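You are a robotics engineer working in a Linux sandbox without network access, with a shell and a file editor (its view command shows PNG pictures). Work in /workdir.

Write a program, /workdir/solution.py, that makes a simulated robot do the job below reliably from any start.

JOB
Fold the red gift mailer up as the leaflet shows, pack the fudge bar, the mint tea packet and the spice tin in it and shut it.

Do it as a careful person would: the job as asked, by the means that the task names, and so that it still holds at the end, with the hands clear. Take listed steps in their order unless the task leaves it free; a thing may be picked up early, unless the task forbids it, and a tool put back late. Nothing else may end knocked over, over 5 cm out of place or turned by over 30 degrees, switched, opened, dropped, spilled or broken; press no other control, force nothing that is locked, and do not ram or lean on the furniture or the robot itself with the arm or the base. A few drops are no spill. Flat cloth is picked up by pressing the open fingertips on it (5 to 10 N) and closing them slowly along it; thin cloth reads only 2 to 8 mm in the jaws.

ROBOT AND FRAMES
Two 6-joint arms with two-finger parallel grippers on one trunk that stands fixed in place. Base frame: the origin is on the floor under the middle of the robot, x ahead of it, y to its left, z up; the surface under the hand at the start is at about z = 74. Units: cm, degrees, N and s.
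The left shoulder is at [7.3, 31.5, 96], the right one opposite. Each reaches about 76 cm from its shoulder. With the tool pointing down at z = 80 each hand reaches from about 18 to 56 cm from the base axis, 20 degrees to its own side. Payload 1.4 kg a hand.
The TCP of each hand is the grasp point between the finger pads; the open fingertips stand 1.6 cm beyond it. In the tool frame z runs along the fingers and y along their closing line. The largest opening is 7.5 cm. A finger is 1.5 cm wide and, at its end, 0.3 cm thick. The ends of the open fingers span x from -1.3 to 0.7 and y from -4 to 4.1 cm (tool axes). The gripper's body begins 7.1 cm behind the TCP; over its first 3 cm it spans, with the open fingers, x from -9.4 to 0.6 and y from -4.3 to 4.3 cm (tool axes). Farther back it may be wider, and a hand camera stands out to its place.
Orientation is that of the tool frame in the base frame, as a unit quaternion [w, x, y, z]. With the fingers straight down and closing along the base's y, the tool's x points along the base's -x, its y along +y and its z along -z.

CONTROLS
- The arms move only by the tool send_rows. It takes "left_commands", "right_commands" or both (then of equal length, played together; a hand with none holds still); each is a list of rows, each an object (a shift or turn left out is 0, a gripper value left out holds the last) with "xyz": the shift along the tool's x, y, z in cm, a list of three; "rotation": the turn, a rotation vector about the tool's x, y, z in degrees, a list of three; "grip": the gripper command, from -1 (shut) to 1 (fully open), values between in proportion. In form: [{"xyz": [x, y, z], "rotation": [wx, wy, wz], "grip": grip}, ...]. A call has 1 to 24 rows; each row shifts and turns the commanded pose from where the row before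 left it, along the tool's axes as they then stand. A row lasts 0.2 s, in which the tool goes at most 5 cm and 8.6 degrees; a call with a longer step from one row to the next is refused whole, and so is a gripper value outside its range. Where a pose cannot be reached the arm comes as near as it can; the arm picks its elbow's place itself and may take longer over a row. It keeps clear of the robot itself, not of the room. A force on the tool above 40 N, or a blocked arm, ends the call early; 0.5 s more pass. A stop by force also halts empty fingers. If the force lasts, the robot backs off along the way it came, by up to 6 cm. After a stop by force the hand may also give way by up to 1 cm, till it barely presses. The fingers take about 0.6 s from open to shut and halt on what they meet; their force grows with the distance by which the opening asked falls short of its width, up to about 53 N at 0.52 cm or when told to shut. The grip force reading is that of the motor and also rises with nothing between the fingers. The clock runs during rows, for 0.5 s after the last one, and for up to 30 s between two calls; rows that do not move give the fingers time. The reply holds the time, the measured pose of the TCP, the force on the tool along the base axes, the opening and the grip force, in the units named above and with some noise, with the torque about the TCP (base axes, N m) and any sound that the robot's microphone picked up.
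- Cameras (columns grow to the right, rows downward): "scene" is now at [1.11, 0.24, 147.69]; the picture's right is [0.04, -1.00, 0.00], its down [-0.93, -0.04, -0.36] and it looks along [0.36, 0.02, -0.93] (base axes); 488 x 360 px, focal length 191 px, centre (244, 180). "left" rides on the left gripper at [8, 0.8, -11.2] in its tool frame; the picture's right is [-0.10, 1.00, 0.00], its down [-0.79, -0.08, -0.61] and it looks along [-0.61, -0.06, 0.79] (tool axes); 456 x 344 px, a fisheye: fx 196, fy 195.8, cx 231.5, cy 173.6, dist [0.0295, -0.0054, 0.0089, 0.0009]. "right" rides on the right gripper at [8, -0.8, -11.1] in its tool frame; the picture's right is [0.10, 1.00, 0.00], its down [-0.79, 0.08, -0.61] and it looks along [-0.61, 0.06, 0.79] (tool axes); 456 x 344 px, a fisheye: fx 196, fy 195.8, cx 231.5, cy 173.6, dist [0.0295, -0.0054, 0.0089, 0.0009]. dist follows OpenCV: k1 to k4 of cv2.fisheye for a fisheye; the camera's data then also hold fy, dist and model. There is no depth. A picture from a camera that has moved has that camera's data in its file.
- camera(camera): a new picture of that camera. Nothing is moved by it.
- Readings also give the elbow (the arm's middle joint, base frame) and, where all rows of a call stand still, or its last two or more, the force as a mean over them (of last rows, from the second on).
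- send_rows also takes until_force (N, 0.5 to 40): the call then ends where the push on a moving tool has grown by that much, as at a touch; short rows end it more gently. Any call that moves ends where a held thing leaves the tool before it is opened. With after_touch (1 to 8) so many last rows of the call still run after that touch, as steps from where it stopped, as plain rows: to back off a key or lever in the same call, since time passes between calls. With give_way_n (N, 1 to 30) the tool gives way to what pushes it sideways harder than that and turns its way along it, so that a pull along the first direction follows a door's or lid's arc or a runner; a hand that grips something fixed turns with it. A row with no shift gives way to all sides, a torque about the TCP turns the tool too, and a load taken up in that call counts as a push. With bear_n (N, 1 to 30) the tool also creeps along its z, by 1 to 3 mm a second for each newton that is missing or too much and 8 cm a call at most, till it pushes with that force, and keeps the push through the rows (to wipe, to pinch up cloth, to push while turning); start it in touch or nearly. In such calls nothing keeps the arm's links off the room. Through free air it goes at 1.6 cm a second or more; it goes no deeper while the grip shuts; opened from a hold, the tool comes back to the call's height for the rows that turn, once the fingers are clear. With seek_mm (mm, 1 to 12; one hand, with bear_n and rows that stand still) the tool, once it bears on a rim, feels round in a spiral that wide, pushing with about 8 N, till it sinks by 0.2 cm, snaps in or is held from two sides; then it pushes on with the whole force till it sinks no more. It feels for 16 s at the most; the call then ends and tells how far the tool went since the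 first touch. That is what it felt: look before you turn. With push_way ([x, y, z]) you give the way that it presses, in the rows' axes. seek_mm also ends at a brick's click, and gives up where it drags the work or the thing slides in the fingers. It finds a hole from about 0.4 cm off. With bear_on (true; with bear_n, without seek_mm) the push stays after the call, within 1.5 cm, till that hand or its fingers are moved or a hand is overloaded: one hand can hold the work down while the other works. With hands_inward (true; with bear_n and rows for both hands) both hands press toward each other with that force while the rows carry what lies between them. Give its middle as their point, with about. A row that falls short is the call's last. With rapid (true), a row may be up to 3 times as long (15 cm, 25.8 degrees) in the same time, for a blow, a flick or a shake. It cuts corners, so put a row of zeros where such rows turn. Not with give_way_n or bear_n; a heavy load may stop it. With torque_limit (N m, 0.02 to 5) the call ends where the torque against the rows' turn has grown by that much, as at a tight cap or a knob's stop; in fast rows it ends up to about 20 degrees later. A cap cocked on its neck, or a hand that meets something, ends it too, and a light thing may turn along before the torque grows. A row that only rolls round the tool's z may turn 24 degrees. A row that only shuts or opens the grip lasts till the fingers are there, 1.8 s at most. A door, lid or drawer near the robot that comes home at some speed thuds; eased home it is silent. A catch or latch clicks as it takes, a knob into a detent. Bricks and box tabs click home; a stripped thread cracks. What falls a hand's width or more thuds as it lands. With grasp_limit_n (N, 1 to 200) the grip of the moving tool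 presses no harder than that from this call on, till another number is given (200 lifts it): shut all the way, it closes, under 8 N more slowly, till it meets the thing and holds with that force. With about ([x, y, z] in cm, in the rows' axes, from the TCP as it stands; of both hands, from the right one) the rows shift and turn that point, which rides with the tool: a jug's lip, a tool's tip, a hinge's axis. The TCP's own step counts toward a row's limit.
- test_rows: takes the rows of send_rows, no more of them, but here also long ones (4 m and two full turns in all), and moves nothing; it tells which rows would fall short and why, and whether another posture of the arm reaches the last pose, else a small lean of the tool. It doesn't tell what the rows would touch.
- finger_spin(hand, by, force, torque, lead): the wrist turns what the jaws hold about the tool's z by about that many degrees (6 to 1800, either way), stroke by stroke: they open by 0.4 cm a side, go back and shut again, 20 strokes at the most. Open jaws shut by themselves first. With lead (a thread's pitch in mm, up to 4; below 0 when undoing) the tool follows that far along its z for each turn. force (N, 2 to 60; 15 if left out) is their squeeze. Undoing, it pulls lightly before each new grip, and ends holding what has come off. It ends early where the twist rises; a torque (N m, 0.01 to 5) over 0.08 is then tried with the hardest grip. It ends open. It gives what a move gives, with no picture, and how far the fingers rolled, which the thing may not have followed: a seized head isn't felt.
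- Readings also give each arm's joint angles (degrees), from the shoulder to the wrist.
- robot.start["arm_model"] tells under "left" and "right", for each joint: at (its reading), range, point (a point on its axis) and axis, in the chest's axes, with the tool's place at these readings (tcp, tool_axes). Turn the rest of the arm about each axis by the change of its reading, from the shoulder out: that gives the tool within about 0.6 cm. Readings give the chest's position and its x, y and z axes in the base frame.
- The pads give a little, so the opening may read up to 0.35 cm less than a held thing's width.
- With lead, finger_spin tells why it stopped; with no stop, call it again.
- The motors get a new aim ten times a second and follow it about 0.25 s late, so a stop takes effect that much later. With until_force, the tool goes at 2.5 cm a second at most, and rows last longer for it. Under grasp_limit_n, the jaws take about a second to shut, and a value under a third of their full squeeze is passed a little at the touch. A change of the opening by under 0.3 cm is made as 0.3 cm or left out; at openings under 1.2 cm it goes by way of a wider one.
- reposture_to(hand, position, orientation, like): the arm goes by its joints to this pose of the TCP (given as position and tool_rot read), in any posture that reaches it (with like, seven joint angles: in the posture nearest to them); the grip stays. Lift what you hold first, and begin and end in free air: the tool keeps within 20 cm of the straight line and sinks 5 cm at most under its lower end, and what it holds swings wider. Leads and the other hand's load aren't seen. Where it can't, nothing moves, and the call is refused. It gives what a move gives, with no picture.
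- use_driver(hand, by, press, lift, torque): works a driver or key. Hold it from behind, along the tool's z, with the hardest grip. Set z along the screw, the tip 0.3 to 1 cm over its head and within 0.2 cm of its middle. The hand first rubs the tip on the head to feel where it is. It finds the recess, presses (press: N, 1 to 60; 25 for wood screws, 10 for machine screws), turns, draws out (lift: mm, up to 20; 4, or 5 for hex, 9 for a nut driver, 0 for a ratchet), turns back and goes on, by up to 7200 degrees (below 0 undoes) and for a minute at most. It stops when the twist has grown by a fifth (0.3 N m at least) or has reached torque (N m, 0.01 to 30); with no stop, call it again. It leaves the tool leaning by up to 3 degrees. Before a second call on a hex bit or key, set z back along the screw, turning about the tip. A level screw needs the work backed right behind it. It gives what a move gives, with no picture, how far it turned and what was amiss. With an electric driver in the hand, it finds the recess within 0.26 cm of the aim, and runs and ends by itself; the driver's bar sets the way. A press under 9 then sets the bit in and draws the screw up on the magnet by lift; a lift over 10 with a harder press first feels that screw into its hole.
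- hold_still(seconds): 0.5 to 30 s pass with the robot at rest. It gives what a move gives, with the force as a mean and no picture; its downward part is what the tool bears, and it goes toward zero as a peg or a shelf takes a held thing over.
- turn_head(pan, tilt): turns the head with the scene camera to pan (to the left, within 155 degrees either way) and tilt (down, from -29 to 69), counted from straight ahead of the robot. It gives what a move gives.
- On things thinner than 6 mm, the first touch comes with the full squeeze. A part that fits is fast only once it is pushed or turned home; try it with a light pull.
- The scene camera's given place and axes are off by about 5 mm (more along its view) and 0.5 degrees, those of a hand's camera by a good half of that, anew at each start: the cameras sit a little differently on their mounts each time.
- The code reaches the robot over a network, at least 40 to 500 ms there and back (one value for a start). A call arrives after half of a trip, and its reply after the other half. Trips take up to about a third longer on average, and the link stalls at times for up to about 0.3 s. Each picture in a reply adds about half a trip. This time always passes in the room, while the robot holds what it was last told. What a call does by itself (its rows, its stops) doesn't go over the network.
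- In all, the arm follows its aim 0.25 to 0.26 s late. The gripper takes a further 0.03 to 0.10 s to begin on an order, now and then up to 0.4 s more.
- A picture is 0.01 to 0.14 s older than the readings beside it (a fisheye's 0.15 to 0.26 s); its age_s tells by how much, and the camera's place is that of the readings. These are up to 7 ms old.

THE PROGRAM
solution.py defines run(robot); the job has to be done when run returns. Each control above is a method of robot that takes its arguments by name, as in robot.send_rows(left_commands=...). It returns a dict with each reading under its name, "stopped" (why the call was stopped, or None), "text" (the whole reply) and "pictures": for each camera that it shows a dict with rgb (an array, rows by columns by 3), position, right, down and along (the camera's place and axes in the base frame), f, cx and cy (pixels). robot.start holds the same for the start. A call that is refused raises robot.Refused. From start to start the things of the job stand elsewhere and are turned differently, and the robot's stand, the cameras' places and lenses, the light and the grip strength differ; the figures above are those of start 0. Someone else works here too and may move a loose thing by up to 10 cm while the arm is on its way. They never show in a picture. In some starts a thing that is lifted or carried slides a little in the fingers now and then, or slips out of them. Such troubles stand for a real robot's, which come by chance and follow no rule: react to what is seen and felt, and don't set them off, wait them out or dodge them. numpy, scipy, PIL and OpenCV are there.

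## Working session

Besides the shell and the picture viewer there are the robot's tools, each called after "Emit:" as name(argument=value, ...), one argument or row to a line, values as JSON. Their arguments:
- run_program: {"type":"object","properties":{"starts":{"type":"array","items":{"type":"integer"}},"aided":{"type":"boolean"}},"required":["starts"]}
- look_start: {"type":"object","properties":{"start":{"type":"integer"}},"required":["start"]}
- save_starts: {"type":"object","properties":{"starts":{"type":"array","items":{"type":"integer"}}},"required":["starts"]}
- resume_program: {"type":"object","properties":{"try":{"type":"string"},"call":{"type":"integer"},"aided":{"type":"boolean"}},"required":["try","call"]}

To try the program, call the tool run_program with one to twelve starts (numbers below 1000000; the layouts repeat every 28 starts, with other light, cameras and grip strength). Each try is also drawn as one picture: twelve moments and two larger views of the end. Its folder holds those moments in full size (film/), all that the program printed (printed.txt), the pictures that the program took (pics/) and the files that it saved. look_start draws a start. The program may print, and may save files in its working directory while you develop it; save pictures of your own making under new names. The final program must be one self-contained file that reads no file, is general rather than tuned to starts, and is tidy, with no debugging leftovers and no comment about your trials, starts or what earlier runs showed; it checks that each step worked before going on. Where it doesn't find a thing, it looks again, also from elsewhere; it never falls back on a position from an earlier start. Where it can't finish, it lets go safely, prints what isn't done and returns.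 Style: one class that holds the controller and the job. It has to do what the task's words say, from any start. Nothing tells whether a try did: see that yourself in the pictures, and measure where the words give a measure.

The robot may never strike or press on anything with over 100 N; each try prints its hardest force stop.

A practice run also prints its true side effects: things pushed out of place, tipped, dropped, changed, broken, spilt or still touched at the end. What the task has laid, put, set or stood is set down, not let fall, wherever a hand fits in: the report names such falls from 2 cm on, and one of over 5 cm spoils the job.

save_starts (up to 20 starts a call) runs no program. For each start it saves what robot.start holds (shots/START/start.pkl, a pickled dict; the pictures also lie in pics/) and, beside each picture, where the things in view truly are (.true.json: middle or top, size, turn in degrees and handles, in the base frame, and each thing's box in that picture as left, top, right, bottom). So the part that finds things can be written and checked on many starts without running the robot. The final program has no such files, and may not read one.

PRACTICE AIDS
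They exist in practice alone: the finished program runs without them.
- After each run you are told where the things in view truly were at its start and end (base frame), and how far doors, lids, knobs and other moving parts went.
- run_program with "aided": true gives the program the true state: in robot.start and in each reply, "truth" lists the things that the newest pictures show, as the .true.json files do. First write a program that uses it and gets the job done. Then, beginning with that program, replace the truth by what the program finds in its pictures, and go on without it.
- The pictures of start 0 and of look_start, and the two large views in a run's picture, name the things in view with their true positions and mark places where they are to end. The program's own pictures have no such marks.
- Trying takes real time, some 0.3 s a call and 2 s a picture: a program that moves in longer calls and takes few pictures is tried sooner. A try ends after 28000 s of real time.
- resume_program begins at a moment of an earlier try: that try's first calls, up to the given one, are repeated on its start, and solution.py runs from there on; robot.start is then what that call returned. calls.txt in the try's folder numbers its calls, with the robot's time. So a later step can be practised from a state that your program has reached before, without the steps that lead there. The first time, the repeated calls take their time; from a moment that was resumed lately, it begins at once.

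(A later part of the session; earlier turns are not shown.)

```bash
cd /workdir; cat src/20_see.py
```

```text
    # ---------------------------------------------------------------- the mailer's model

    def build_model(self):
        """Samples the panels' edges, and draws a map that tells the panel at each place of the flat blank."""
        self.panel_map = np.full((1000, 1100), -1, np.int16)
        points, normals, panels = [], [], []
        self.moved_by = np.zeros((len(NAMES), len(NAMES)), bool)
        for i, (name, (parent, _, _, outline)) in enumerate(PANELS.items()):
            outline = np.array(outline, float)
            cv2.fillPoly(self.panel_map, [np.round((outline + [27.5, 16]) * 320 - 8).astype(np.int32)], i, shift=4)
            if parent:
                self.moved_by[i] = self.moved_by[NAMES.index(parent)]
                self.moved_by[i, i] = True
            for a, b in zip(outline, np.roll(outline, -1, 0)):
                count = int(np.linalg.norm(b - a) / .7)
                along = unit(b - a)
                for t in (np.arange(count) + 1) / (count + 1):
                    points.append([*(a + (b - a) * t), CARD / 2])
                    normals.append([along[1], -along[0], 0])
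                    panels.append(i)
        self.edge_points, self.edge_normals, self.edge_panels = np.array(points), np.array(normals), np.array(panels)

    def frame(self, x=None):
        """Origin and axes of the mailer."""
        x = self.x if x is None else x
        return x[:3] + TABLE * UP, turn([x[3], x[4], 0]) @ turn(x[5] * UP)

    def angle(self, name):
        return np.degrees(self.x[CREASE[name]])

    def unfold(self, x):
        """For each panel the map from the flat blank to the base frame, and the twist of its crease."""
        shift, rot = self.frame(x)
        rots, shifts, twists = [rot], [shift], [np.zeros(6)]
        for name in NAMES[1:]:
            parent, pivot, axis, _ = PANELS[name]
            i, pivot, axis = NAMES.index(parent), np.array([*pivot, CARD / 2]), np.array([*axis, 0.])
            at, way = rots[i] @ pivot + shifts[i], rots[i] @ axis
            rots.append(rots[i] @ turn(axis * x[CREASE[name]]))
            shifts.append(at - rots[-1] @ pivot)
            twists.append(np.r_[way, cross(at, way)])
        return np.array(rots), np.array(shifts), np.array(twists)

    def cast(self, rots, shifts, origin, rays, panels=np.arange(len(NAMES))):
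        """The nearest of some panels (-1 for none) that each ray meets, and its distance."""
        starts = np.einsum('kij,ki->kj', rots[panels], origin - shifts[panels])[:, None]
        ways = rays @ rots[panels]
        depth = (CARD / 2 - starts[..., 2]) / np.where(np.abs(ways[..., 2]) < 1e-6, 1e-6, ways[..., 2])
        columns, rows = (np.clip((starts[..., i] + depth * ways[..., i] + corner) * 20, 0, last).astype(int)
                         for i, corner, last in ((0, 27.5, 1099), (1, 16, 999)))
        hit = (self.panel_map[rows, columns] == panels[:, None]) & (depth > 0)
        depth = np.where(hit, depth, np.inf)
        return np.where(hit.any(0), panels[depth.argmin(0)], -1), depth.min(0)

    # ---------------------------------------------------------------- cameras

    def shoot(self, camera):
        """Takes a picture and keeps with it what the fitting needs."""
        view = dict(self.robot.camera(camera=camera)['pictures'][camera], name=camera)
        view['at'] = np.array(view['position'], float)
        view['axes'] = Rotation.from_matrix(np.column_stack([view['right'], view['down'], view['along']])).as_matrix()
        view['error'] = np.zeros(7)
        view['arms'] = {hand: (self.joints(hand), self.reading[hand + '_gripper_width']) for hand in HANDS}
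        if camera in HANDS:
            view['q'] = self.read_joints(camera)
            view['bend'] = self.bend(camera, view['q'])
            p, rot = self.chain(camera, view['q'])[:2]
            view['at'], view['axes'] = (view['at'] - p) @ rot, rot.T @ view['axes']
        return self.develop(view)

    def develop(self, view):
        rgb = cv2.GaussianBlur(view['rgb'].astype(np.float32), (0, 0), .7)
        view['light'] = np.log(rgb.sum(2) + 20)
        view['red'] = rgb[..., 0] - 1.25 * rgb[..., 1]
        view['redness'] = (rgb[..., 0] - rgb[..., 1]) / (rgb[..., 0] + rgb[..., 1] + 10)
        view['clear'] = self.clear_of_robot(view)
        tint = -np.diff(np.log(rgb + 6))
        pixel = self.pixels(view, self.table_grid(1, 0)[22:-22, 28:56])
        pixel = pixel[(sample(view['clear'], pixel) > 0) & (sample(view['redness'], pixel) < .28)]
        for i, name in enumerate(('warm', 'yellow')):
            view[name] = tint[..., i] - (np.median(sample(tint[..., i], pixel)) if len(pixel) else 0)
        return view

    def place_camera(self, view, x=None):
        """A view's camera pose, the pose of what carries it, and the twists of its mount and of the view's own error."""
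        x = self.x if x is None else x
        name = view['name']
        if name in HANDS:
            p, rot, points, axes = self.chain(name, view['q'] + view['bend'] + x[OFFSET[name]] + view['error'][:6])
        else:
            p, rot = np.zeros(3), np.eye(3)
        mount = x[MOUNT[name]] + (0 if name in HANDS else view['error'][:6])
        at, look = p + rot @ (view['at'] + mount[:3]), rot @ turn(mount[3:]) @ view['axes']
        mount_twists = np.block([[np.zeros((3, 3)), rot.T], [rot.T, cross(at, rot.T)]])
        return at, look, (p, rot), mount_twists, np.hstack([axes, cross(points, axes)]) if name in HANDS else mount_twists

    def project(self, view, local, x=None):
        """Pixels of points given in a camera's own axes."""
        scale = 1 + (self.x if x is None else x)[LENS[view['name']]]
        if view.get('model') == 'fisheye':
            radius = np.hypot(local[..., 0], local[..., 1]) + 1e-9
            theta = np.minimum(np.arctan2(radius, local[..., 2]), 1.5)
            scale = scale * theta * np.polyval([*view['dist'][::-1], 1], theta ** 2) / radius
        else:
            scale = scale / np.maximum(local[..., 2], 1)
        return local[..., :2] * scale[..., None] * [view['f'], view.get('fy', view['f'])] + [view['cx'], view['cy']]

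    def pixels(self, view, points):
        at, look = self.place_camera(view)[:2]
        return self.project(view, (points - at) @ look)

    def clear_of_robot(self, view):
        """Mask of the pixels that neither the arms nor the fisheye's rim hide."""
        height, width = view['rgb'].shape[:2]
        mask = np.zeros((height, width), np.uint8)
        mask[4:-4, 4:-4] = 1
        if view['name'] in HANDS:
            mask &= cv2.circle(np.zeros_like(mask), (width // 2, height // 2), width // 2 - 10, 1, -1)
        at, look = self.place_camera(view)[:2]
        for hand, (q, opening) in view['arms'].items():
            p, rot, points, _ = self.chain(hand, q)
            own = hand == view['name']
            if own:
                p, rot = self.place_camera(view)[2]
            for hull in self.hand_hulls(opening)[:4 if own else 5]:
                local = (p + filled(hull) @ rot.T - at) @ look
                local = local[unit(local)[:, 2] > .15]
                if len(local) > 2:
                    corners = cv2.convexHull(np.round(self.project(view, local)).astype(np.int32))
                    cv2.fillConvexPoly(mask, corners, 0)
                    cv2.polylines(mask, [corners], True, 0, 7)
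            for a, b in [] if own else zip(points[1:5], points[2:6]):
                for local in (np.linspace(a, b, 10) - at) @ look:
                    if unit(local)[2] > .2:
                        radius = view['f'] * 4.8 / max(np.linalg.norm(local), 6)
                        cv2.circle(mask, tuple(int(v) for v in self.project(view, local)), int(radius), 0, -1)
        return mask

    # ---------------------------------------------------------------- fitting the model to pictures

    def visible_edges(self, view, x, rots, shifts):
        """The model's edge points that a view should show: place, panel, pixel, outward normal and kind."""
        at, look = self.place_camera(view, x)[:2]
        rot, panels = rots[self.edge_panels], self.edge_panels
        middle = np.einsum('nij,nj->ni', rot, self.edge_points) + shifts[panels]
        outward, face = np.einsum('nij,nj->ni', rot, self.edge_normals), rot[:, :, 2]
        distance = np.linalg.norm(middle - at, axis=1)
        ray = (middle - at) / distance[:, None]
        slant = (ray * face).sum(1)
        points = middle - face * np.sign(slant)[:, None] * CARD / 2
        across = unit(cross(ray, cross(face, outward)))
        across *= np.sign((across * outward).sum(1))[:, None]
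        pixel = self.project(view, (points - at) @ look, x)
        along = unit(self.project(view, (points + .05 * cross(face, outward) - at) @ look, x) - pixel)
        normal = along[:, ::-1] * [1, -1]
        normal *= np.sign(((self.project(view, (points + .05 * across - at) @ look, x) - pixel) * normal).sum(1))[:, None]
        margin = across * (2.5 / view['f'])
        inside, _ = self.cast(rots, shifts, at, ray - margin)
        outside, behind = self.cast(rots, shifts, at, ray + margin)
        beyond, _ = self.cast(rots, shifts, at, ray + 2 * margin)
        contrast = np.abs((face * rots[outside, :, 2]).sum(1)) < .8
        silhouette = (outside < 0) & (beyond < 0)
        overlap = (outside >= 0) & (outside != panels) & ((behind > distance + 2) | contrast & (behind > distance - 1))
        keep = (inside == panels) & (np.abs(slant) > .12) & (silhouette | overlap) & (((points - at) @ look)[:, 2] > 1)
        for reach in (-3, 3):
            keep &= sample(view['clear'], pixel + reach * normal) > 0
        return points[keep], panels[keep], pixel[keep], normal[keep], silhouette[keep]

    def edge_strength(self, view, pixel, normal, silhouette, steps):
        """How much each place along the normals looks like the edge: red to not red, or a step of light."""
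        places = pixel[:, None] + steps[:, None] * normal[:, None]
        red, light = sample(view['red'], places), sample(view['light'], places)
        inner = sample(view['red'], places - 2.5 * normal[:, None])
        is_red = sample(view['redness'], places - 2.5 * normal[:, None]) > .3
        stays_red = sample(view['redness'], places + 2.5 * normal[:, None]) > .3
        fall = -gaussian_filter1d(red, 1.2, order=1, mode='nearest') * 6 / np.maximum(inner, 15)
        step = np.abs(gaussian_filter1d(light, 1.2, order=1, mode='nearest')) * 30
        strength = np.where(silhouette[:, None], fall * ~stays_red, np.minimum(step, .6 + .1 * step) * stays_red)
        return strength * is_red * (sample(view['clear'], places) > 0)

    def best_step(self, strength, steps, reach):
        """Offset of the likeliest edge along each normal, and its strength."""
        peaks = (strength[:, 1:-1] >= strength[:, :-2]) & (strength[:, 1:-1] >= strength[:, 2:])
        best = (peaks * strength[:, 1:-1] * np.exp(-.5 * (steps[1:-1] / reach) ** 2)).argmax(1) + 1
        before, peak, after = (strength[np.arange(len(best)), best + k] for k in (-1, 0, 1))
        between = np.clip(.5 * (after - before) / np.maximum(2 * peak - before - after, 1e-6), -.5, .5)
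        return steps[best] + .5 * between, peak

    def finger_edges(self, view, x, steps, reach):
        """Matches the open fingers' outlines, which tell how the camera sits on the hand."""
        at, look, (p, rot) = self.place_camera(view, x)[:3]
        points, normals = [], []
        for side in (1, -1):
            for i, (a, b) in enumerate(np.array(FINGER_EDGES) * [1, side, 1]):
                line = p + np.linspace(a, b, 2 + int(np.linalg.norm(b - a) / .5)) @ rot.T
                pixel = self.project(view, (line - at) @ look, x)
                normal = unit(np.gradient(pixel, axis=0))[:, ::-1] * [1, -1]
                points.append(line)
                normals.append(normal * np.sign(normal[:, :1]) * side * (1 if i < 2 else -1))
        points, normal = np.vstack(points), np.vstack(normals)
        places = self.project(view, (points - at) @ look, x)[:, None] + steps[:, None] * normal[:, None]
        rise = gaussian_filter1d(sample(view['rgb'][..., 0].astype(np.float32), places), 1.6, order=1, mode='nearest') / 15
        found, strength = self.best_step(rise, steps, reach)
        return points, normal, found, np.clip(2 * strength - .6, 0, 1)

    def wrenches(self, view, x, points, normal):
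        """How far each edge moves along its normal in the picture, for a twist of its point and for the lens."""
        at, look = self.place_camera(view, x)[:2]
        local = (points - at) @ look
        pixel = self.project(view, local, x)
        pull = np.stack([((self.project(view, local + .01 * row, x) - pixel) * normal).sum(1) for row in look], 1) * 100
        return np.hstack([cross(points, pull), pull]), ((pixel - [view['cx'], view['cy']]) * normal).sum(1)

    def fit(self, views, reaches=(6, 4, 3, 2, 1.5, 1.5), start=None, fingers=False):
        """Fits the estimate to the edges in some views. Gives the state, its covariance and the edges' agreement."""
        x = (self.x if start is None else start).copy()
        size = SIZE + 7 * len(views)
        prior = np.zeros((size, size))
        prior[:SIZE, :SIZE] = np.linalg.inv(self.cov)
        for i, view in enumerate(views):
            spread = np.radians([.12, .12, .15, .25, .25, .3]) if view['name'] in HANDS else [.03] * 3 + [.0005] * 3
            own = np.arange(7) + SIZE + 7 * i
            prior[own, own] = np.r_[spread, .3] ** -2.
            view['error'] = np.zeros(7)
        for reach in reaches:
            steps = np.arange(-2 * reach - 1, 2 * reach + 1.1, .5)
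            rots, shifts, twists = self.unfold(x)
            pose_twists = np.block([[np.zeros((3, 3)), np.eye(3)], [np.eye(3), cross(shifts[0], np.eye(3))]])
            normal_matrix = prior.copy()
            gradient = -prior @ np.concatenate([x - self.x] + [view['error'] for view in views])
            seen, matched = np.zeros(len(NAMES)), np.zeros(len(NAMES))
            for i, view in enumerate(views):
                name, own = view['name'], SIZE + 7 * i
                mount_twists, own_twists = self.place_camera(view, x)[3:]
                points, panels, pixel, normal, silhouette = self.visible_edges(view, x, rots, shifts)
                found, strength = self.best_step(self.edge_strength(view, pixel, normal, silhouette, steps), steps, reach)
                miss = found - view['error'][6] * silhouette
                trust = np.clip(3 * strength - .6, 0, 1) * np.where(silhouette, 1, .3)
                wrench, zoom = self.wrenches(view, x, points, normal)
                jac = np.zeros((len(points), size))
                jac[:, POSE] = wrench @ pose_twists.T
                jac[:, 6:22] = (wrench @ twists.T * self.moved_by[panels])[:, 1:]
                jac[:, MOUNT[name]] = -wrench @ mount_twists.T
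                jac[:, own:own + 6] = -wrench @ own_twists.T
                jac[:, own + 6], jac[:, LENS[name]] = silhouette, zoom
                if name in HANDS:
                    jac[:, OFFSET[name]] = jac[:, own:own + 6]
                np.add.at(seen, panels, np.where(silhouette, 1, .3))
                np.add.at(matched, panels, trust * (np.abs(miss) < 1.5))
                if fingers and name in HANDS:
                    points, normal, finger_miss, finger_trust = self.finger_edges(view, x, steps, reach)
                    wrench, zoom = self.wrenches(view, x, points, normal)
                    more = np.zeros((len(points), size))
                    more[:, MOUNT[name]], more[:, LENS[name]] = -wrench @ mount_twists.T, zoom
                    jac, miss, trust = np.vstack([jac, more]), np.r_[miss, finger_miss], np.r_[trust, finger_trust]
                weight = trust / (1 + (miss / (.6 * reach)) ** 2) ** 2 / max(1, .6 * reach) ** 2
                normal_matrix += (jac.T * weight) @ jac
                gradient += jac.T @ (weight * miss)
            step = np.linalg.solve(normal_matrix, gradient)
            x += step[:SIZE]
            for i, view in enumerate(views):
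                view['error'] = view['error'] + step[SIZE + 7 * i:SIZE + 7 * i + 7]
        return dict(x=x, cov=np.linalg.inv(normal_matrix)[:SIZE, :SIZE], seen=seen, matched=matched,
                    share=matched.sum() / (seen.sum() + 1), errors=[view['error'] for view in views])

    def accept(self, views, result):
        self.x, self.cov = result['x'], result['cov']
        for view, error in zip(views, result['errors']):
            view['error'] = error
            if view['name'] in HANDS:
                self.drift[view['name']] = error[:6]

    def doubt(self, shift, bend=0.):
        """Widens the estimate of the mailer's place by some cm, and of its bent, loose creases by some degrees."""
        self.cov[POSE, POSE] += np.diag(np.square([shift, shift, 0, 0, 0, shift / 12]))
        for name, i in CREASE.items():
            self.cov[i, i] += np.radians(.05 + np.clip(abs(self.angle(name)) / 3, 0, bend) * (not self.is_fixed(name))) ** 2

    def expect(self, spread, hand='', **angles):
        """Sets creases, those of a side for its hand, to the angles that a move should have left them at."""
        for name, angle in angles.items():
            i = CREASE[name if name in CREASE else f"{hand} {name.replace('_', ' ')}"]
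            self.cov[i] = self.cov[:, i] = 0
            self.x[i], self.cov[i, i] = np.radians(angle), np.radians(spread) ** 2

    def expect_tip(self, tipped):
        """Sets the base flat on the table, or tipped up about its back crease with the back wall flat instead."""
        origin, axes = self.frame()
        hinge, way = origin + axes @ [0, 5.65, 0], np.r_[5.65, -heading(np.degrees(self.x[5]))[:2]] * tipped
        link = np.eye(SIZE)
        link[2:5] = np.outer(way, link[CREASE['back']])
        self.x, self.cov = link @ self.x, link @ self.cov @ link.T
        self.x[:3] = np.r_[hinge[:2], 0] - self.frame()[1] @ [0, 5.65, 0]
        self.cov[2:5, 2:5] += np.radians(2) ** 2 * np.outer(way, way) + 1e-6 * np.eye(3)

    def table_grid(self, cell, height=CARD):
        xs, ys = np.meshgrid(np.arange(5, 95, cell), np.arange(-70, 70, cell))
        return np.stack([xs, ys, np.full_like(xs, TABLE + height)], -1)

    def search(self, view, turns):
        """Slides and turns the mailer's silhouette over the scene picture; gives the state that covers the red best."""
        cell, x = .7, self.x.copy()
        grid = self.table_grid(cell)
        pixel = self.pixels(view, grid)
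        red = (np.where(sample(view['redness'], pixel) > .3, 1, -1) * sample(view['clear'], pixel)).astype(np.float32)
        red = cv2.copyMakeBorder(red, 48, 48, 48, 48, cv2.BORDER_CONSTANT, value=0)
        at = self.place_camera(view)[0]
        patch = np.stack([*np.meshgrid(np.arange(-48, 49) * cell, np.arange(-48, 49) * cell), np.zeros((97, 97))], -1)
        rays = unit(patch + [x[0], x[1], TABLE + CARD] - at).reshape(-1, 3)
        best = -np.inf, x
        for change in turns:
            trial = x.copy()
            trial[5] += np.radians(change)
            shape = (self.cast(*self.unfold(trial)[:2], at, rays)[0] >= 0).reshape(97, 97).astype(np.float32)
            scores = cv2.matchTemplate(red, shape, cv2.TM_CCORR)
            row, column = np.unravel_index(scores.argmax(), scores.shape)
            if scores[row, column] > best[0]:
                trial[:2] = grid[row, column, :2]
                best = scores[row, column], trial
        return best[1]

    def look(self, shift=.4):
        """Brings the estimate up to date, after the mailer may have moved by some cm. Gives the head's view."""
        hands = [hand for hand in HANDS if shift < 3 and abs(self.point(hand)[1]) < 41]
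        if hands:
            self.wait(.5)
        self.doubt(shift, 1.5 if hands else .5)
        views = [self.shoot(camera) for camera in ('scene', *hands)]
        self.update(views, shift)
        return views[0]

    def sight_lines(self, view):
        """A camera's place, rays toward the mailer, and the area of red (above 0) or of other things that each shows."""
        at, look = self.place_camera(view)[:2]
        way = self.frame()[0] + self.frame()[1] @ [0, 5, 4] - at
        step = .7 / np.clip(np.linalg.norm(way), 27, 70)
        turns = np.stack(np.meshgrid(*[np.arange(-1.15, 1.15, step)] * 2), -1).reshape(-1, 2)
        theta = np.linalg.norm(turns, axis=1, keepdims=True)
        local = np.hstack([turns * np.sinc(theta / np.pi), np.cos(theta)])
        local = local[np.linalg.norm(cross(local, way @ look), axis=1) < 34]
        pixel = self.project(view, local)
        lit = np.clip(2 * (sample(view['light'], pixel) - 4.6), 0, 1)
        area = .5 * np.clip((sample(view['redness'], pixel) - .3) / .06, -lit, 1) * sample(view['clear'], pixel)
        return at, local[area != 0] @ look.T, area[area != 0]

    def merit(self, lines, result):
        """How well a fit explains the pictures: by the red that its panels cover, and by their edges."""
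        rots, shifts, _ = self.unfold(result['x'])
        covered = sum(area[self.cast(rots, shifts, at, rays)[0] >= 0].sum() for at, rays, area in lines)
        return covered + (.8 * result['matched'] - .3 * result['seen']).sum()

    def scan(self, lines, x, name):
        """The angle at which a crease's panels cover the red best, and what that gains over its angle in x."""
        moved, x, now = self.moved_by[:, NAMES.index(name)], x.copy(), x[CREASE[name]]
        rots, shifts, _ = self.unfold(x)
        free = [self.cast(rots, shifts, at, rays, np.flatnonzero(~moved))[0] < 0 for at, rays, _ in lines]
        lines = [(at, rays[kept], area[kept]) for (at, rays, area), kept in zip(lines, free)]
        angles, gains = np.r_[now, np.radians(np.arange(*SWING[name.split()[-1]], 6))], []
        for x[CREASE[name]] in angles:
            rots, shifts, _ = self.unfold(x)
            gains.append(sum(area[self.cast(rots, shifts, at, rays, np.flatnonzero(moved))[0] >= 0].sum() for at, rays, area in lines))
        gains = np.array(gains) - gains[0] - 2 * np.abs(angles - now)
        return gains.max(), angles[gains.argmax()]

    def refit(self, views, lines, tipped):
        """Fits the estimate, then tries other angles for the creases that are unsure or whose edges aren't found."""
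        spreads, tried = np.degrees(np.sqrt(np.diag(self.cov))), {'back'} if tipped else set()
        best = self.fit(views)
        best['merit'] = self.merit(lines, best)
        for _ in range(4):
            missed = (best['seen'] - 1.6 * best['matched']) @ self.moved_by
            names = [name for i, name in enumerate(NAMES) if name.split()[-1] in SWING and name not in tried
                     and not self.is_fixed(name) and (missed[i] > 2 or spreads[CREASE[name]] > 4.5)]
            gain, angle, name = max([(*self.scan(lines, best['x'], name), name) for name in names] + [(0, 0, '')])
            if gain < 3:
                break
            tried.add(name)
            kept = self.x.copy(), self.cov.copy()
            self.expect(8, **{name: np.degrees(angle)})
            other = self.fit(views)
            other['merit'] = self.merit(lines, other)
            if other['merit'] > best['merit'] + 3:
                best = other
            else:
                self.x, self.cov = kept
        return best

    def is_fixed(self, name):
        """Whether a latched side holds a crease."""
        words = name.split()
        return bool(self.done) if name in ('front', 'back') else words[0] in self.done and words[-1] != 'wing'

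    def update(self, views, shift):
        """Fits the estimate to some views, and searches the table for the mailer if it isn't where it should be."""
        prior, lines, results = (self.x, self.cov), [self.sight_lines(view) for view in views], []
        may_tip = not self.pinned and 1.5 < self.angle('back') < 55
        for searching in (False, True)[shift >= 3:]:
            for tipped in (False, True)[:1 + may_tip]:
                self.x, self.cov = prior
                self.expect_tip(tipped)
                if searching:
                    self.doubt(3)
                    self.x = self.search(views[0], range(-32, 33, 4))
                results.append(self.refit(views, lines, tipped))
                results[-1]['merit'] -= 10 * searching
            self.result = max(results, key=lambda result: result['merit'])
            if self.result['share'] > .6:
                break
        self.accept(views, self.result)
```

```bash
cd /workdir; cat src/25_table.py src/35_push.py; cat dev/exp.py; cat dev/dbg.py
```

```text
    # ---------------------------------------------------------------- the table, the leaflet and the treats

    def survey(self, view):
        """Finds the table's near edge as a line x = a + b y, and the leaflet's outline on the table."""
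        ys = np.arange(-50, 50.1)
        a, b = np.meshgrid(np.arange(16, 40, .25), np.linspace(-.08, .08, 17))
        lines = np.stack(np.broadcast_arrays(a[..., None] + b[..., None] * ys, ys, TABLE), -1)
        inner, outer = (self.pixels(view, lines + [step, 0, 0]) for step in (.8, -.8))
        wood = np.hypot(sample(view['warm'], inner), sample(view['yellow'], inner)) < .15
        steps = np.clip(sample(view['light'], inner) - sample(view['light'], outer), -.2, .5) * wood * sample(view['clear'], outer)
        best = steps.sum(2).argmax()
        self.edge = np.array([a.flat[best], b.flat[best]])
        grid = self.table_grid(.5, 0)
        pixel = self.pixels(view, grid)
        paper = (sample(view['warm'] + view['yellow'], pixel) < -.27) & (sample(view['clear'], pixel) > 0)
        paper &= (grid[..., 0] > self.edge[0] + 30) & (np.abs(grid[..., 1]) < 48)
        _, labels, stats, _ = cv2.connectedComponentsWithStats(paper.astype(np.uint8))
        large = np.isin(labels, 1 + np.flatnonzero(stats[1:, cv2.CC_STAT_AREA] > 300))
        outline = cv2.convexHull(np.argwhere(large.T).astype(np.int32)) if large.any() else np.array([[-1, -1]])
        inside = cv2.fillConvexPoly(np.zeros(large.shape, np.uint8), outline, 1)
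        self.leaflet_map = (cv2.distanceTransform(1 - inside, cv2.DIST_L2, 5) - cv2.distanceTransform(inside, cv2.DIST_L2, 5)) / 2

    def from_leaflet(self, points):
        cells = np.clip((points[..., :2] - [5, -70]) * 2, 0, [179, 279]).astype(int)
        return self.leaflet_map[cells[..., 1], cells[..., 0]]

    def from_edge(self, points):
        return points[..., 0] - self.edge[0] - self.edge[1] * points[..., 1]

    def treat_marks(self, view, name, grid):
        """How much each place of a grid shows a treat's colour; for the pale fudge bar, seen from close by, also its print."""
        def closed(mark, gap):
            blot = np.ones((1 + 2 * round(gap / 2 / (grid[0, 1, 0] - grid[0, 0, 0])),) * 2, np.uint8)
            return cv2.morphologyEx((mark * clear).astype(np.float32), cv2.MORPH_CLOSE, blot)

        pixel = self.pixels(view, grid)
        warm, yellow, clear = (sample(view[key], pixel) for key in ('warm', 'yellow', 'clear'))
        wood = (clear > 0) & (np.hypot(warm, yellow) < .25)
        if wood.any():
            warm, yellow = warm - np.median(warm[wood]), yellow - np.median(yellow[wood])
        green = np.clip(-warm / .3 - .3, 0, 1) * (yellow > -.2)
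        if name == 'mint tea packet':
            return [closed(green, .8)]
        if name == 'spice tin':
            return [closed(np.clip(yellow / .4, -.2, 1) * (np.abs(warm) < .15), .8)]
        pale = (closed(green, 2) < .7) & (warm > -.3) & (sample(view['redness'], pixel) < .33)
        cream = closed(np.clip(-(warm + yellow) / .16 - .4, 0, 1) * pale, .8)
        if view['name'] not in HANDS:
            return [cream]
        ink = sample(cv2.morphologyEx(view['light'], cv2.MORPH_BLACKHAT, np.ones((7, 7), np.uint8)), pixel)
        return [cream, closed(np.clip(ink / .08 - .5, 0, 1) * pale, 1.2)]

    def match_treat(self, view, name, grid, yaws):
        """Slides a treat's shape over its marks on a grid of places; gives the best score and (x, y, yaw)."""
        cell, marks = grid[0, 1, 0] - grid[0, 0, 0], self.treat_marks(view, name, grid)
        reach = round(6.5 / cell)
        places = np.stack(np.meshgrid(*[np.arange(-reach, reach + 1) * cell] * 2), -1)
        ray = grid.mean((0, 1)) - self.place_camera(view)[0]
        allowed = (self.from_leaflet(grid) > 2) & (self.from_edge(grid) > -1) & (np.abs(grid[..., 1]) < 60)
        allowed[:reach // 2] = allowed[-reach // 2:] = allowed[:, :reach // 2] = allowed[:, -reach // 2:] = False
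        best = 0., None
        for yaw in yaws:
            if name == 'spice tin':
                outlines = [np.linalg.norm(places, axis=-1) - 1.7]
            else:
                levels = np.linspace(0, -THICK, 5)[:, None, None, None]
                cuts = (np.abs((places + levels * ray[:2] / ray[2]) @ about(UP, yaw)[:2, :2]) - TREATS[name]).max(-1)
                outlines = cuts.min(0), cuts[0] + .3
            scores = allowed
            for mark, outside in zip(marks, outlines):
                inner, ring = np.clip(.5 - outside / cell, 0, 1), np.clip(.5 - (outside - 1.2) / cell, 0, 1)
                shape = inner / inner.sum() - (ring - inner) / (ring - inner).sum()
                score = cv2.filter2D(mark, -1, shape.astype(np.float32), borderType=cv2.BORDER_REPLICATE)
                scores = scores * np.maximum(score, 0) ** (1 / len(marks))
            if scores.max() > best[0]:
                best = scores.max(), np.array([*grid.reshape(-1, 3)[scores.argmax(), :2], yaw])
        return best

    def find_treat(self, view, name, near=None, reach=5.):
        """Where a view shows a treat on the table, anywhere or near a place, or None."""
        def patch(middle, reach, cell):
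            steps = np.arange(-reach, reach + cell / 2, cell)
            return np.stack(np.broadcast_arrays(middle[0] + steps, middle[1] + steps[:, None], TABLE + THICK), -1)

        grid = self.table_grid(.5, THICK) if near is None else patch(near, reach + 3, .25)
        yaws = np.zeros(1) if name == 'spice tin' else np.arange(0, 180, 15.)
        place = self.match_treat(view, name, grid, yaws)[1]
        if place is None:
            return None
        score, place = self.match_treat(view, name, patch(place, 8, .15), place[2] + (yaws - yaws.mean()) / 7)
        self.score = score
        return place if score > (.33 if name == 'spice tin' else .4 if view['name'] in HANDS else .52) else None

    def in_box(self, view, place):
        """Whether a treat that a view shows at a place lies in the box, in truth."""
        at = self.place_camera(view)[0]
        return self.cast(*self.unfold(self.x)[:2], at, unit([[*place[:2], TABLE + THICK] - at]))[0][0] >= 0

    # ---------------------------------------------------------------- pushing the blank into place

    def outline(self):
        """Points round the flat blank, as complex numbers."""
        half = np.array([4 - 13j, 11.6 - 12.5j, 14 - 11j, 24.2 - 5j, 24.2, 24.2 + 5j, 14 + 11j, 14.3 + 21.2j, 7.3 + 29.3j, 3 + 30.6j])
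        return np.r_[half, -half.conj()]

    def look_up(self, values, places):
        """Reads a map on the half-centimetre table grid at complex places."""
        return values[np.clip(2 * places.imag + 140, 0, 279).astype(int), np.clip(2 * places.real - 10, 0, 179).astype(int)]

    def leaflet_gap(self, place, yaw):
        return self.look_up(self.leaflet_map, place[..., None] + np.exp(1j * yaw)[..., None] * self.outline()).min(-1)

    def work_place(self):
        """The pose (place, yaw) nearest to the best one that leaves room between the table's edge and the leaflet."""
        x, y, yaw = np.meshgrid(np.arange(35, 44, .5), np.arange(-6, 6.1), [-90, -94, -98])
        gap = self.leaflet_gap(x + 1j * y, np.radians(yaw))
        cost = (np.abs(x - 39) + .2 * np.abs(y) + .1 * (-90 - yaw) + 5 * np.maximum(x - 39.5 + (yaw + 90) / 2.5, 0)
                + 3 * np.maximum(self.edge[0] + 10.5 - x, 0) + 3 * np.maximum(1.5 - gap, 0))
        best = cost.argmin()
        return x.flat[best] + 1j * y.flat[best], np.radians(yaw.flat[best])

    def misplaced(self, place, yaw, goal, slack=1.):
        """How many cm the blank has to go till it is near enough to a goal."""
        off, swing = place - goal[0], (yaw - goal[1] + np.pi) % (2 * np.pi) - np.pi
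        return (np.hypot(np.maximum(np.abs(off.real) - slack, 0), np.maximum(np.abs(off.imag) - 2 * slack, 0))
                + SLIDE_RADIUS * np.maximum(np.abs(swing) - np.radians(2.5) * slack, 0) + np.maximum(34.4 - place.real, 0))

    def slide(self, contact, force, length):
        """The blank's shift and turn in its own frame, when a finger at a contact pushes it for some length."""
        spin = ((contact - SLIDE_CENTRE).conj() * force).imag / SLIDE_RADIUS ** 2
        length = length / np.abs(force + 1j * spin * (contact - SLIDE_CENTRE))
        angle = spin * length
        return (force - 1j * spin * SLIDE_CENTRE) * length * np.exp(.5j * angle) * np.sinc(angle / (2 * np.pi)), angle

    def plan_pushes(self, goal, obstacles=(), sides_only=False, failed=()):
        """Beam search for strokes (hand, contact, inward, force, length, place, yaw) that bring the blank to a goal."""
        grid = self.table_grid(.5, 0)
        places = grid[..., 0] + 1j * grid[..., 1]
        free = np.min([np.abs(places - complex(*at[:2])) for at in obstacles] + [np.full(places.shape, 99.)], 0)
        gap = min(self.leaflet_gap(*goal) - .8, 2)
        card_cost = 8 * np.maximum(gap - self.leaflet_map, 0) + 8 * np.maximum(12 - grid[..., 0], 0) + 4 * np.maximum(5.5 - free, 0)
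        barred = (self.from_edge(grid) < 2) | (grid[..., 0] < 23) | (self.leaflet_map < 6) | (free < 6.5)

        def finger_cost(hand, at, way):
            out = at - complex(*self.arms[hand]['points'][0, :2])
            too_far = np.abs(out) + 6 * np.clip(.5 + (way * out.conj()).real / np.abs(out), 0, 1.2) > 59
            return 999 * (too_far | self.look_up(barred, at)) + .1 * np.maximum(SIDE[hand] * at.imag, 0)

        spots = [(complex(side * x, y), np.exp(1j * np.radians(90 + side * (way - 90))), np.exp(1j * np.radians(slant)))
                 for (x, y), way in PUSH_PLACES for side in (1, -1) for slant in (-10, 0, 10) if x > 20 or not sides_only]
        contact, inward, slant = np.array(spots).T[..., None]
        lengths = np.array([1, 2, 3.5, 6, 9, 13])
        effort = 3 + .1 * lengths + sum(5 * (np.abs(contact - spot) < 3) for spot in failed) + np.zeros(contact.shape)
        shift, spin = self.slide(contact, inward * slant, lengths)
        place, yaw, spent, plans = np.array([complex(*self.x[:2])]), self.x[5:6], np.zeros(1), [[]]
        visited = np.zeros(0)
        for _ in range(14):
            facing = np.exp(1j * yaw)[:, None, None]
            to_place, to_yaw = place[:, None, None] + facing * shift, yaw[:, None, None] + spin
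            to_facing = np.exp(1j * to_yaw)
            landing = place[:, None, None] + facing * (contact - 2 * inward)
            by_hand = np.array([np.maximum(finger_cost(hand, to_place + to_facing * contact, to_facing * inward),
                                           finger_cost(hand, landing, facing * inward)) for hand in HANDS])
            by_hand = np.maximum.accumulate(by_hand, -1)
            middle = to_place + to_facing * SLIDE_CENTRE
            strain = (self.look_up(card_cost, to_place[..., None] + to_facing[..., None] * self.outline()).max(-1)
                      + 8 * np.maximum(self.edge[0] + 8 - middle.real, 0))
            cost = spent[:, None, None] + effort + by_hand.min(0) + np.maximum.accumulate(strain, -1)
            left = self.misplaced(to_place, to_yaw, goal, .5)
            order = np.argsort(cost + left + 3 * (left > 0), None)[:20000]
            cells = np.round(middle / 1.5) + 1000 * np.round(to_yaw * 10)
            order = order[~np.isin(cells.flat[order], visited) | (left.flat[order] == 0)]
            order = order[np.sort(np.unique(cells.flat[order], return_index=True)[1])[:100]]
            visited = np.r_[visited, cells.flat[order]]
            plans = [plans[i] + [(HANDS[by_hand[:, i, k, n].argmin()], contact[k, 0], inward[k, 0], (inward * slant)[k, 0], lengths[n],
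                                  to_place[i, k, n], to_yaw[i, k, n])] for i, k, n in zip(*np.unravel_index(order, cost.shape))]
            place, yaw, spent = to_place.flat[order], to_yaw.flat[order], cost.flat[order]
            if left.flat[order[0]] == 0:
                break
        self.plan_cost = spent[0], left.flat[order[0]]
        return plans[0]

    def stroke(self, hand, contact, inward, force, length):
        """Sets the shut fingers on the table beside the blank and pushes it along an arc."""
        def stop(at, height=0., **more):
            return dict(at=np.array([at.real, at.imag, TABLE + height]), rot=rot, **more)

        shift, spin = self.slide(contact, force, np.linspace(0, length, 2 + int(length / 3)))
        path = np.r_[contact - 2 * inward, shift + np.exp(1j * spin) * (contact - .5 * inward)]
        path = complex(*self.x[:2]) + np.exp(1j * self.x[5]) * path
        ways, ahead = np.exp(1j * np.angle(np.diff(path))), np.degrees(np.angle(path[-1] - path[0]))
        options = []
        for aside in range(-90, 91, 30):
            for lean, forward in ((32, 0), (32, 12), (20, 12), (20, 24), (10, 24)):
                rot = about(heading(ahead + 90), forward) @ leaning(ahead + aside, lean)
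                q = self.posture(hand, **stop(path[1]))
                if q is not None:
                    sinking = self.compliance(hand, q, NOSE)[2]
                    jamming = sinking @ heading(ahead) / sinking[2]
                    options.append((max(jamming, -.3) + .2 * abs(q[5]) + .005 * forward, len(options), rot))
        for cost, _, rot in sorted(options):
            if all(self.can_reach(hand, **stop(at, height)) for at in path[[0, -1]] for height in (0, 8)):
                break
        else:
            return
        self.reach(hand, stop(path[0], 8), offset=NOSE, grip=-1)
        self.move(hand, stop(path[0], 2), stop(path[0], pace=.5), dict(push=-3 * UP, rows=2),
                  *[stop(at, pace=.8, push=(1.2 * way.real, 1.2 * way.imag, -3)) for at, way in zip(path[1:], ways)], offset=NOSE)
        self.log(f'pushed {np.degrees(np.arctan2(rot[1, 0], rot[0, 0])) - ahead:.0f} {cost:.2f}', hand, NOSE)
        lag = ((path[-1] - complex(*self.point(hand, NOSE)[:2])) / ways[-1]).real
        if lag > .4:
            self.move(hand, stop(path[-1] + min(lag, 2) * ways[-1], pace=.5, push=self.force[hand]), offset=NOSE)
            self.log('more', hand, NOSE)
        self.move(hand, stop(path[-1] - .7 * ways[-1], .3, pace=.7), stop(path[-1] - ways[-1], 8), offset=NOSE)

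    def align(self, goal):
        """Pushes the blank, stroke by stroke, till it lies at a goal. Once it is creased, its sides alone are pushed."""
        hand, failed = None, []
        for count in range(24):
            if self.misplaced(complex(*self.x[:2]), self.x[5], goal, 1 + .05 * count) == 0:
                return self.park(*HANDS)
            plan = self.plan_pushes(goal, self.treats.values(), self.angle('back') > 5, failed)
            *push, place, yaw = plan[0]
            if hand not in (None, push[0]):
                self.park(hand)
            hand, before = push[0], self.x[[0, 1, 5]]
            self.log(f'plan {len(plan)} {np.round(self.plan_cost, 1)} {hand} {push[1]:.1f} {push[4]} to {place:.1f} {np.degrees(yaw):.0f}')
            self.stroke(*push)
            self.x[[0, 1, 5]] = place.real, place.imag, yaw
            self.look(3)
            if np.abs((self.x[[0, 1, 5]] - before) * [1, 1, SLIDE_RADIUS]).max() < .15 * push[4]:
                failed.append(push[1])
        raise Trouble('the blank does not go where it is pushed')
from dbg import *
def trial(j,h,tag,*a,**k):
    try: return trial1(j,h,tag,*a,**k)
    except Trouble as e: print(tag,e)
def trial1(j,h,tag,e,n,rot,off,N,names,grip=1,top=1.6,lead=1.2,step=.3,press=1):
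    e=np.array([*e,0.]); n=np.array([*n,0.]); off=np.array(off); T=j.robot.truth
    j.travel(h,dict(at=e+lead*n+[0,0,4],rot=rot),offset=off,grip=grip)
    j.work(h,dict(at=e+lead*n+[0,0,1]),dict(at=e+lead*n+[0,0,-.4],pace=.5),offset=off); z0=j.local(h,off)[2]
    j.work(h,dict(at=e+[0,0,z0-.15]),dict(push=-N*n+[0,0,-2]),dict(push=-N*n+[0,0,-press],rows=3),dict(push=-N*n+[0,0,-1.5]),offset=off,pace=.4); p=j.local(h,off); out=f'{tag} z0 {z0:.2f} edge {(p-e)@n:.2f} z {p[2]:.2f}:'
    for z in np.arange(step,top+.01,step):
        j.work(h,dict(at=p+[0,0,z],push=-N*n),offset=off); q=j.local(h,off)
        out+=f' [{(q-p)@n:.1f} {q[2]-p[2]:.1f} '+'/'.join('%.0f'%T[k]['now'] for k in names)+']'
        if (q-p)@n<-1.2: break
    j.work(h,dict(at=q+[0,0,.3]),dict(at=e+2*n+[0,0,q[2]+.5]),dict(at=e+2*n+[0,0,4]),offset=off)
    print(out,'rest','/'.join('%.0f'%T[k]['now'] for k in names),T['box']['centre'],T['box']['yaw']); return sum(T[k]['now'] for k in names)
import sys,os,pickle,glob,time,copy,traceback,importlib
import sol
from sol import *
from PIL import Image
np.set_printoptions(precision=2,suppress=True,linewidth=200)
TN={'front wall':'front','back wall':'back','lid':'lid','tuck flap':'flap'}
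for h in HANDS: TN.update({f'{h} front ear':f'{h} front ear',f'{h} back ear':f'{h} back ear',f'{h} lid wing':f'{h} wing',f'{h} outer wall':f'{h} outer',f'{h} wall top':f'{h} top',f'{h} inner wall':f'{h} inner'})
SHORT={n:''.join(w[0] for w in n.split()) if ' ' in n else n for n in NAMES}
STATIC=('robot','panel_map','edge_points','edge_normals','edge_panels','moved_by')
def overlay(j,view,x=None,scale=2):
    x=j.x if x is None else x
    im=cv2.resize(view['rgb'],None,fx=scale,fy=scale,interpolation=cv2.INTER_CUBIC)
    pts,pan,px,n,sil=j.visible_edges(view,x,*j.unfold(x)[:2])
    for p,s in zip(px,sil): cv2.circle(im,tuple(int(v) for v in (p+.5)*scale),1,(0,255,0) if s else (0,255,255),-1)
    cs,_=cv2.findContours(cv2.resize(view['clear'],None,fx=scale,fy=scale),cv2.RETR_LIST,cv2.CHAIN_APPROX_SIMPLE); cv2.drawContours(im,cs,-1,(60,60,255),1)
    return im
def slim(v): return {k:(w.copy() if k=='error' else w) for k,w in v.items() if k not in('light','red','redness','clear','warm','yellow')}
def errors(e,t,stale=(),lim=4):
    d=e-t; d[5]=(d[5]+np.pi)%(2*np.pi)-np.pi; o=[]
    if np.hypot(*d[:2])>.35 or abs(d[5])>.025: o.append(f'{d[0]:.1f},{d[1]:.1f},{np.degrees(d[5]):.1f}')
    if np.hypot(*d[3:5])>.06: o.append(f'tip{np.degrees(np.hypot(*d[3:5])):.0f}')
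    return ' '.join(o+[f'{SHORT[k]}{np.degrees(d[i]):+.0f}' for k,i in CREASE.items() if abs(d[i])>np.radians(lim) and k not in stale])
class Abort(Exception): pass
class Spy:
    def __init__(s,robot): s.r=robot; s.start=robot.start; s.Refused=robot.Refused; s.n=0; s.job=None; s.truth={}; s.marks=[]; s.see(robot.start)
    def see(s,r):
        for t in r.get('truth') or []:
            n=t['name'].replace('red gift mailer','').strip() or 'box'; s.truth[TN.get(n,n)]=dict(t,n=s.n)
    def __getattr__(s,k):
        f=getattr(s.r,k)
        def g(**kw):
            r=f(**kw); s.n+=1; s.see(r); s.last=r
            for key in r:
                if not key.startswith(('left_','right_','chest','head','text','truth','time','stopped','pictures','taken')) and 'allow a turn' not in key and 'stops so far' not in key: print('NOTE',s.n,key,str(r[key])[:200])
            for l in r['text'].split(chr(10)):
                if any(w in l.lower() for w in ('click','sound','thud','heard','crack','snap')): print('SOUND',s.n,l[:160])
            if r.get("stopped"): print("STOP",s.n,r["stopped"][:60],r["left_wrist_force"],r["right_wrist_force"])
            return r
        return g
class Dev(MailerJob):
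    def __init__(s,robot):
        spy=Spy(robot)
        if robot.start.get('time',1)>0.01 or 'arm_model' not in robot.start:
            src=min((pickle.load(open(f,'rb')) for f in glob.glob('/workdir/dev/resume/*.pkl')),key=lambda d:abs(d['state']['reading']['time']-robot.start['time'])+np.abs(np.array(robot.start.get('right_position',0))-d['state']['reading']['right_position']).max()); s.src=src.get('name'); s.pinned={}; s.clearance=0; s.treats={}; s.unsettled=set(); s.__dict__.update(src['state']); s.tries={}; s.trace=(); s.until=None; s.patience=3; s.cheat=False; spy.n=src['n']; spy.truth=src['truth']; spy.see(robot.start); s.robot=spy; s.build_model()
            if 'left_position' in robot.start: assert np.abs(np.array(robot.start['right_position'])-s.reading['right_position']).max()<1.5,'wrong resume state'
        else: MailerJob.__init__(s,spy)
    def mark(s,name):
        st={k:v for k,v in s.__dict__.items() if k not in STATIC}; st['reading']={k:v for k,v in s.reading.items() if k!='pictures'}
        pickle.dump(dict(state=st,n=s.robot.n,truth=s.robot.truth),open(f'm_{name}.pkl','wb')); print(f'== {name} call {s.robot.n} t={s.reading["time"]}')
    def shoot(s,c):
        v=MailerJob.shoot(s,c); n=f'p{s.robot.n:03d}_{c}'; v['n']=s.robot.n
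        if not s.inlook: pickle.dump(dict(view=slim(v),x=s.x.copy(),cov=s.cov.copy(),truth=copy.deepcopy(s.robot.truth),n=s.robot.n),open(n+'.pkl','wb')); Image.fromarray(v['rgb']).save(n+'.png')
        return v
    inlook=False; cheat=False
    def look(s,shift=.4):
        s.inlook=True; s.n0=s.robot.n
        try: return MailerJob.look(s,shift)
        finally: s.inlook=False
    def update(s,views,shift):
        rec=dict(views=[slim(v) for v in views],x=s.x.copy(),cov=s.cov.copy(),shift=shift,tag=sys._getframe(3).f_code.co_name+'<'+sys._getframe(4).f_code.co_name,pinned=list(s.pinned),done=set(s.done),arms=s.arms); drift=dict(s.drift)
        if not hasattr(s,'bias'): s.bias=np.zeros(3)
        MailerJob.update(s,views,shift); est=s.x.copy(); out=''
        if 'box' in s.robot.truth:
            s.tx=est.copy(); t=s.true_state(s.n0); t[22:]=rec['x'][22:]; t[[0,1,5]]+=s.bias; rec['true']=t; rec['stale']=set(s.stale); out=errors(est,t,s.stale)
            if s.cheat:
                for k in s.stale: t[CREASE[k]]=rec['x'][CREASE[k]]
                if np.hypot(*t[3:5])<.03: t[2:5]=0
                s.x=t.copy(); s.drift=drift; c=s.cov; s.cov=rec['cov']*0; s.cov[22:,22:]=rec['cov'][22:,22:]; s.cov[:22,:22]=np.diag(np.minimum(np.diag(c)[:22],[.04]*3+[1e-4]*3+[1e-3]*16))
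        pickle.dump(rec,open(f'l{s.robot.n:03d}.pkl','wb')); s.show(f"L {rec['tag']} [{out}]",since=s.n0)
    def calibrate(s):
        MailerJob.calibrate(s)
        if 'box' in s.robot.truth:
            s.tx=s.x.copy(); x=s.true_state(s.robot.n-1); s.bias=s.x[[0,1,5]]-x[[0,1,5]]; s.bias[2]=(s.bias[2]+np.pi)%(2*np.pi)-np.pi; print('bias',s.bias*[1,1,57.3],'edge',s.edge,'place',s.blank_place)
    def insist(s,what,done,step,*a,**k):
        def step2(*a):
            s.mark(f'{s.robot.n:03d}'); s.tries=getattr(s,'tries',{}); k=what+str([s.angle(n)>v for n,v in (('front',10),('back',6),('back',22),('left inner',12),('right inner',12))]); s.tries[k]=s.tries.get(k,0)+1
            if s.tries[k]>s.patience: raise Abort(what)
            step(*a)
        if s.until and s.until in what: raise Abort('until')
        MailerJob.insist(s,what,done,step2,*a,**k)
    until=None; patience=3; trace=()
    def work(s,hand,*stops,offset=TIP,**k):
        if sys._getframe(1).f_code.co_name not in s.trace: return MailerJob.work(s,hand,*stops,offset=offset,**k)
        for st in stops:
            MailerJob.work(s,hand,st,offset=offset,**k); offset=st.get('pad',offset); s.log(' . '+','.join('%.1f'%a for a in st.get('push',(0,0,0))),hand,offset)
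    def align(s,goal):
        MailerJob.align(s,goal); s.mark(f'{s.robot.n:03d}')
    def log(s,tag='',hand=None,offset=TIP): s.show(tag,hand,np.asarray(offset)*[1,SIDE[hand] if hand else 1,1])
    def peek(s,*cams):
        for c in cams: s.shoot(c)
    def true_state(s,since=None):
        from scipy.optimize import least_squares
        T={k:t for k,t in s.robot.truth.items() if t['n']>=(since or s.robot.n)}; T['box']=s.robot.truth['box']; x=getattr(s,'tx',s.x).copy(); t=T['box']; x[:2]=t['centre'][:2]; x[5]=np.radians(t['yaw']); x[2:5]=0
        for k in CREASE:
            if k in T and 'now' in T[k]: x[CREASE[k]]=np.radians(T[k]['now'])
        def res(d):
            y=x.copy(); y[:22]+=d; R,S,_=s.unfold(y); o=[d[:6]*[1,1,.1,1,1,10],[d[CREASE[k]]*(100 if k in T else .05) for k in CREASE]]
            for i,n in enumerate(NAMES):
                k='box' if i==0 else n
                if k in T:
                    P=np.array(PANELS[n][3]); o.append(R[i]@np.r_[(P.min(0)+P.max(0))/2,.15]+S[i]-T[k]['centre'])
            return np.concatenate(o)
        x[:22]+=least_squares(res,np.zeros(22),loss='soft_l1',f_scale=.2,max_nfev=15).x; s.tx=x; kids={k:[n for i,n in enumerate(NAMES) if s.moved_by[i,NAMES.index(k)]] for k in CREASE}
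        s.stale={k for k in CREASE if not any(n in T for n in kids[k])}; return x
    def show(s,tag='',hand=None,offset=TIP,since=None):
        T=s.robot.truth; t=T.get('box'); f=lambda v:','.join('%.1f'%a for a in v); o,B=s.frame(); out=f'{s.robot.n} {tag}'
        if hand:
            p,R=s.chain(hand,s.goal[hand])[:2]; out+=f" d {f((p+R@offset-o)@B)} at {f((s.point(hand,offset)-o)@B)} F {','.join('%.0f'%a for a in np.array(s.reading[hand+'_wrist_force'])@B)}"
        if t: x=np.degrees(s.true_state(since)); out+=f" | {f(t['centre'])} {t['yaw']:.0f} t{t['tilt']} "+' '.join(f"{SHORT[k]}={x[CREASE[k]]:.0f}{'?' if k in s.stale else ''}" for k in CREASE if abs(x[CREASE[k]])>1.5)
        print(out)
    def items(s):
        o,B=s.ground(); print('  items',' | '.join(f"{n[:3]} {np.round(s.robot.truth[n]['centre'],1).tolist()} box {np.round((s.robot.truth[n]['centre']-o)@B,1).tolist()} {s.robot.truth[n]['yaw']:.0f} t{s.robot.truth[n]['tilt']}{'' if s.robot.truth[n]['n']==s.robot.n else '?'}" for n in TREATS if n in s.robot.truth))
def main(robot,f,cls=Dev):
    so=sys.stdout; sys.stdout=open('out.txt','w',buffering=1); j=None
    try: j=cls(robot); f(j)
    except Abort as e: print('ABORT',e)
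    except Exception: print(traceback.format_exc(limit=-4).replace("    ","").replace("^","").replace("~","")[-420:])
    finally:
        if j: j.mark('end')
        sys.stdout=so
def offline(start=0):
    class R: pass
    r=R(); r.start=pickle.load(open(f'/workdir/shots/{start}/start.pkl','rb')); return MailerJob(r)
def loadview(j,f):
    d=pickle.load(open(f,'rb')); j.x=d['x']; j.cov=d['cov']; return j.develop(d['view']),d
```

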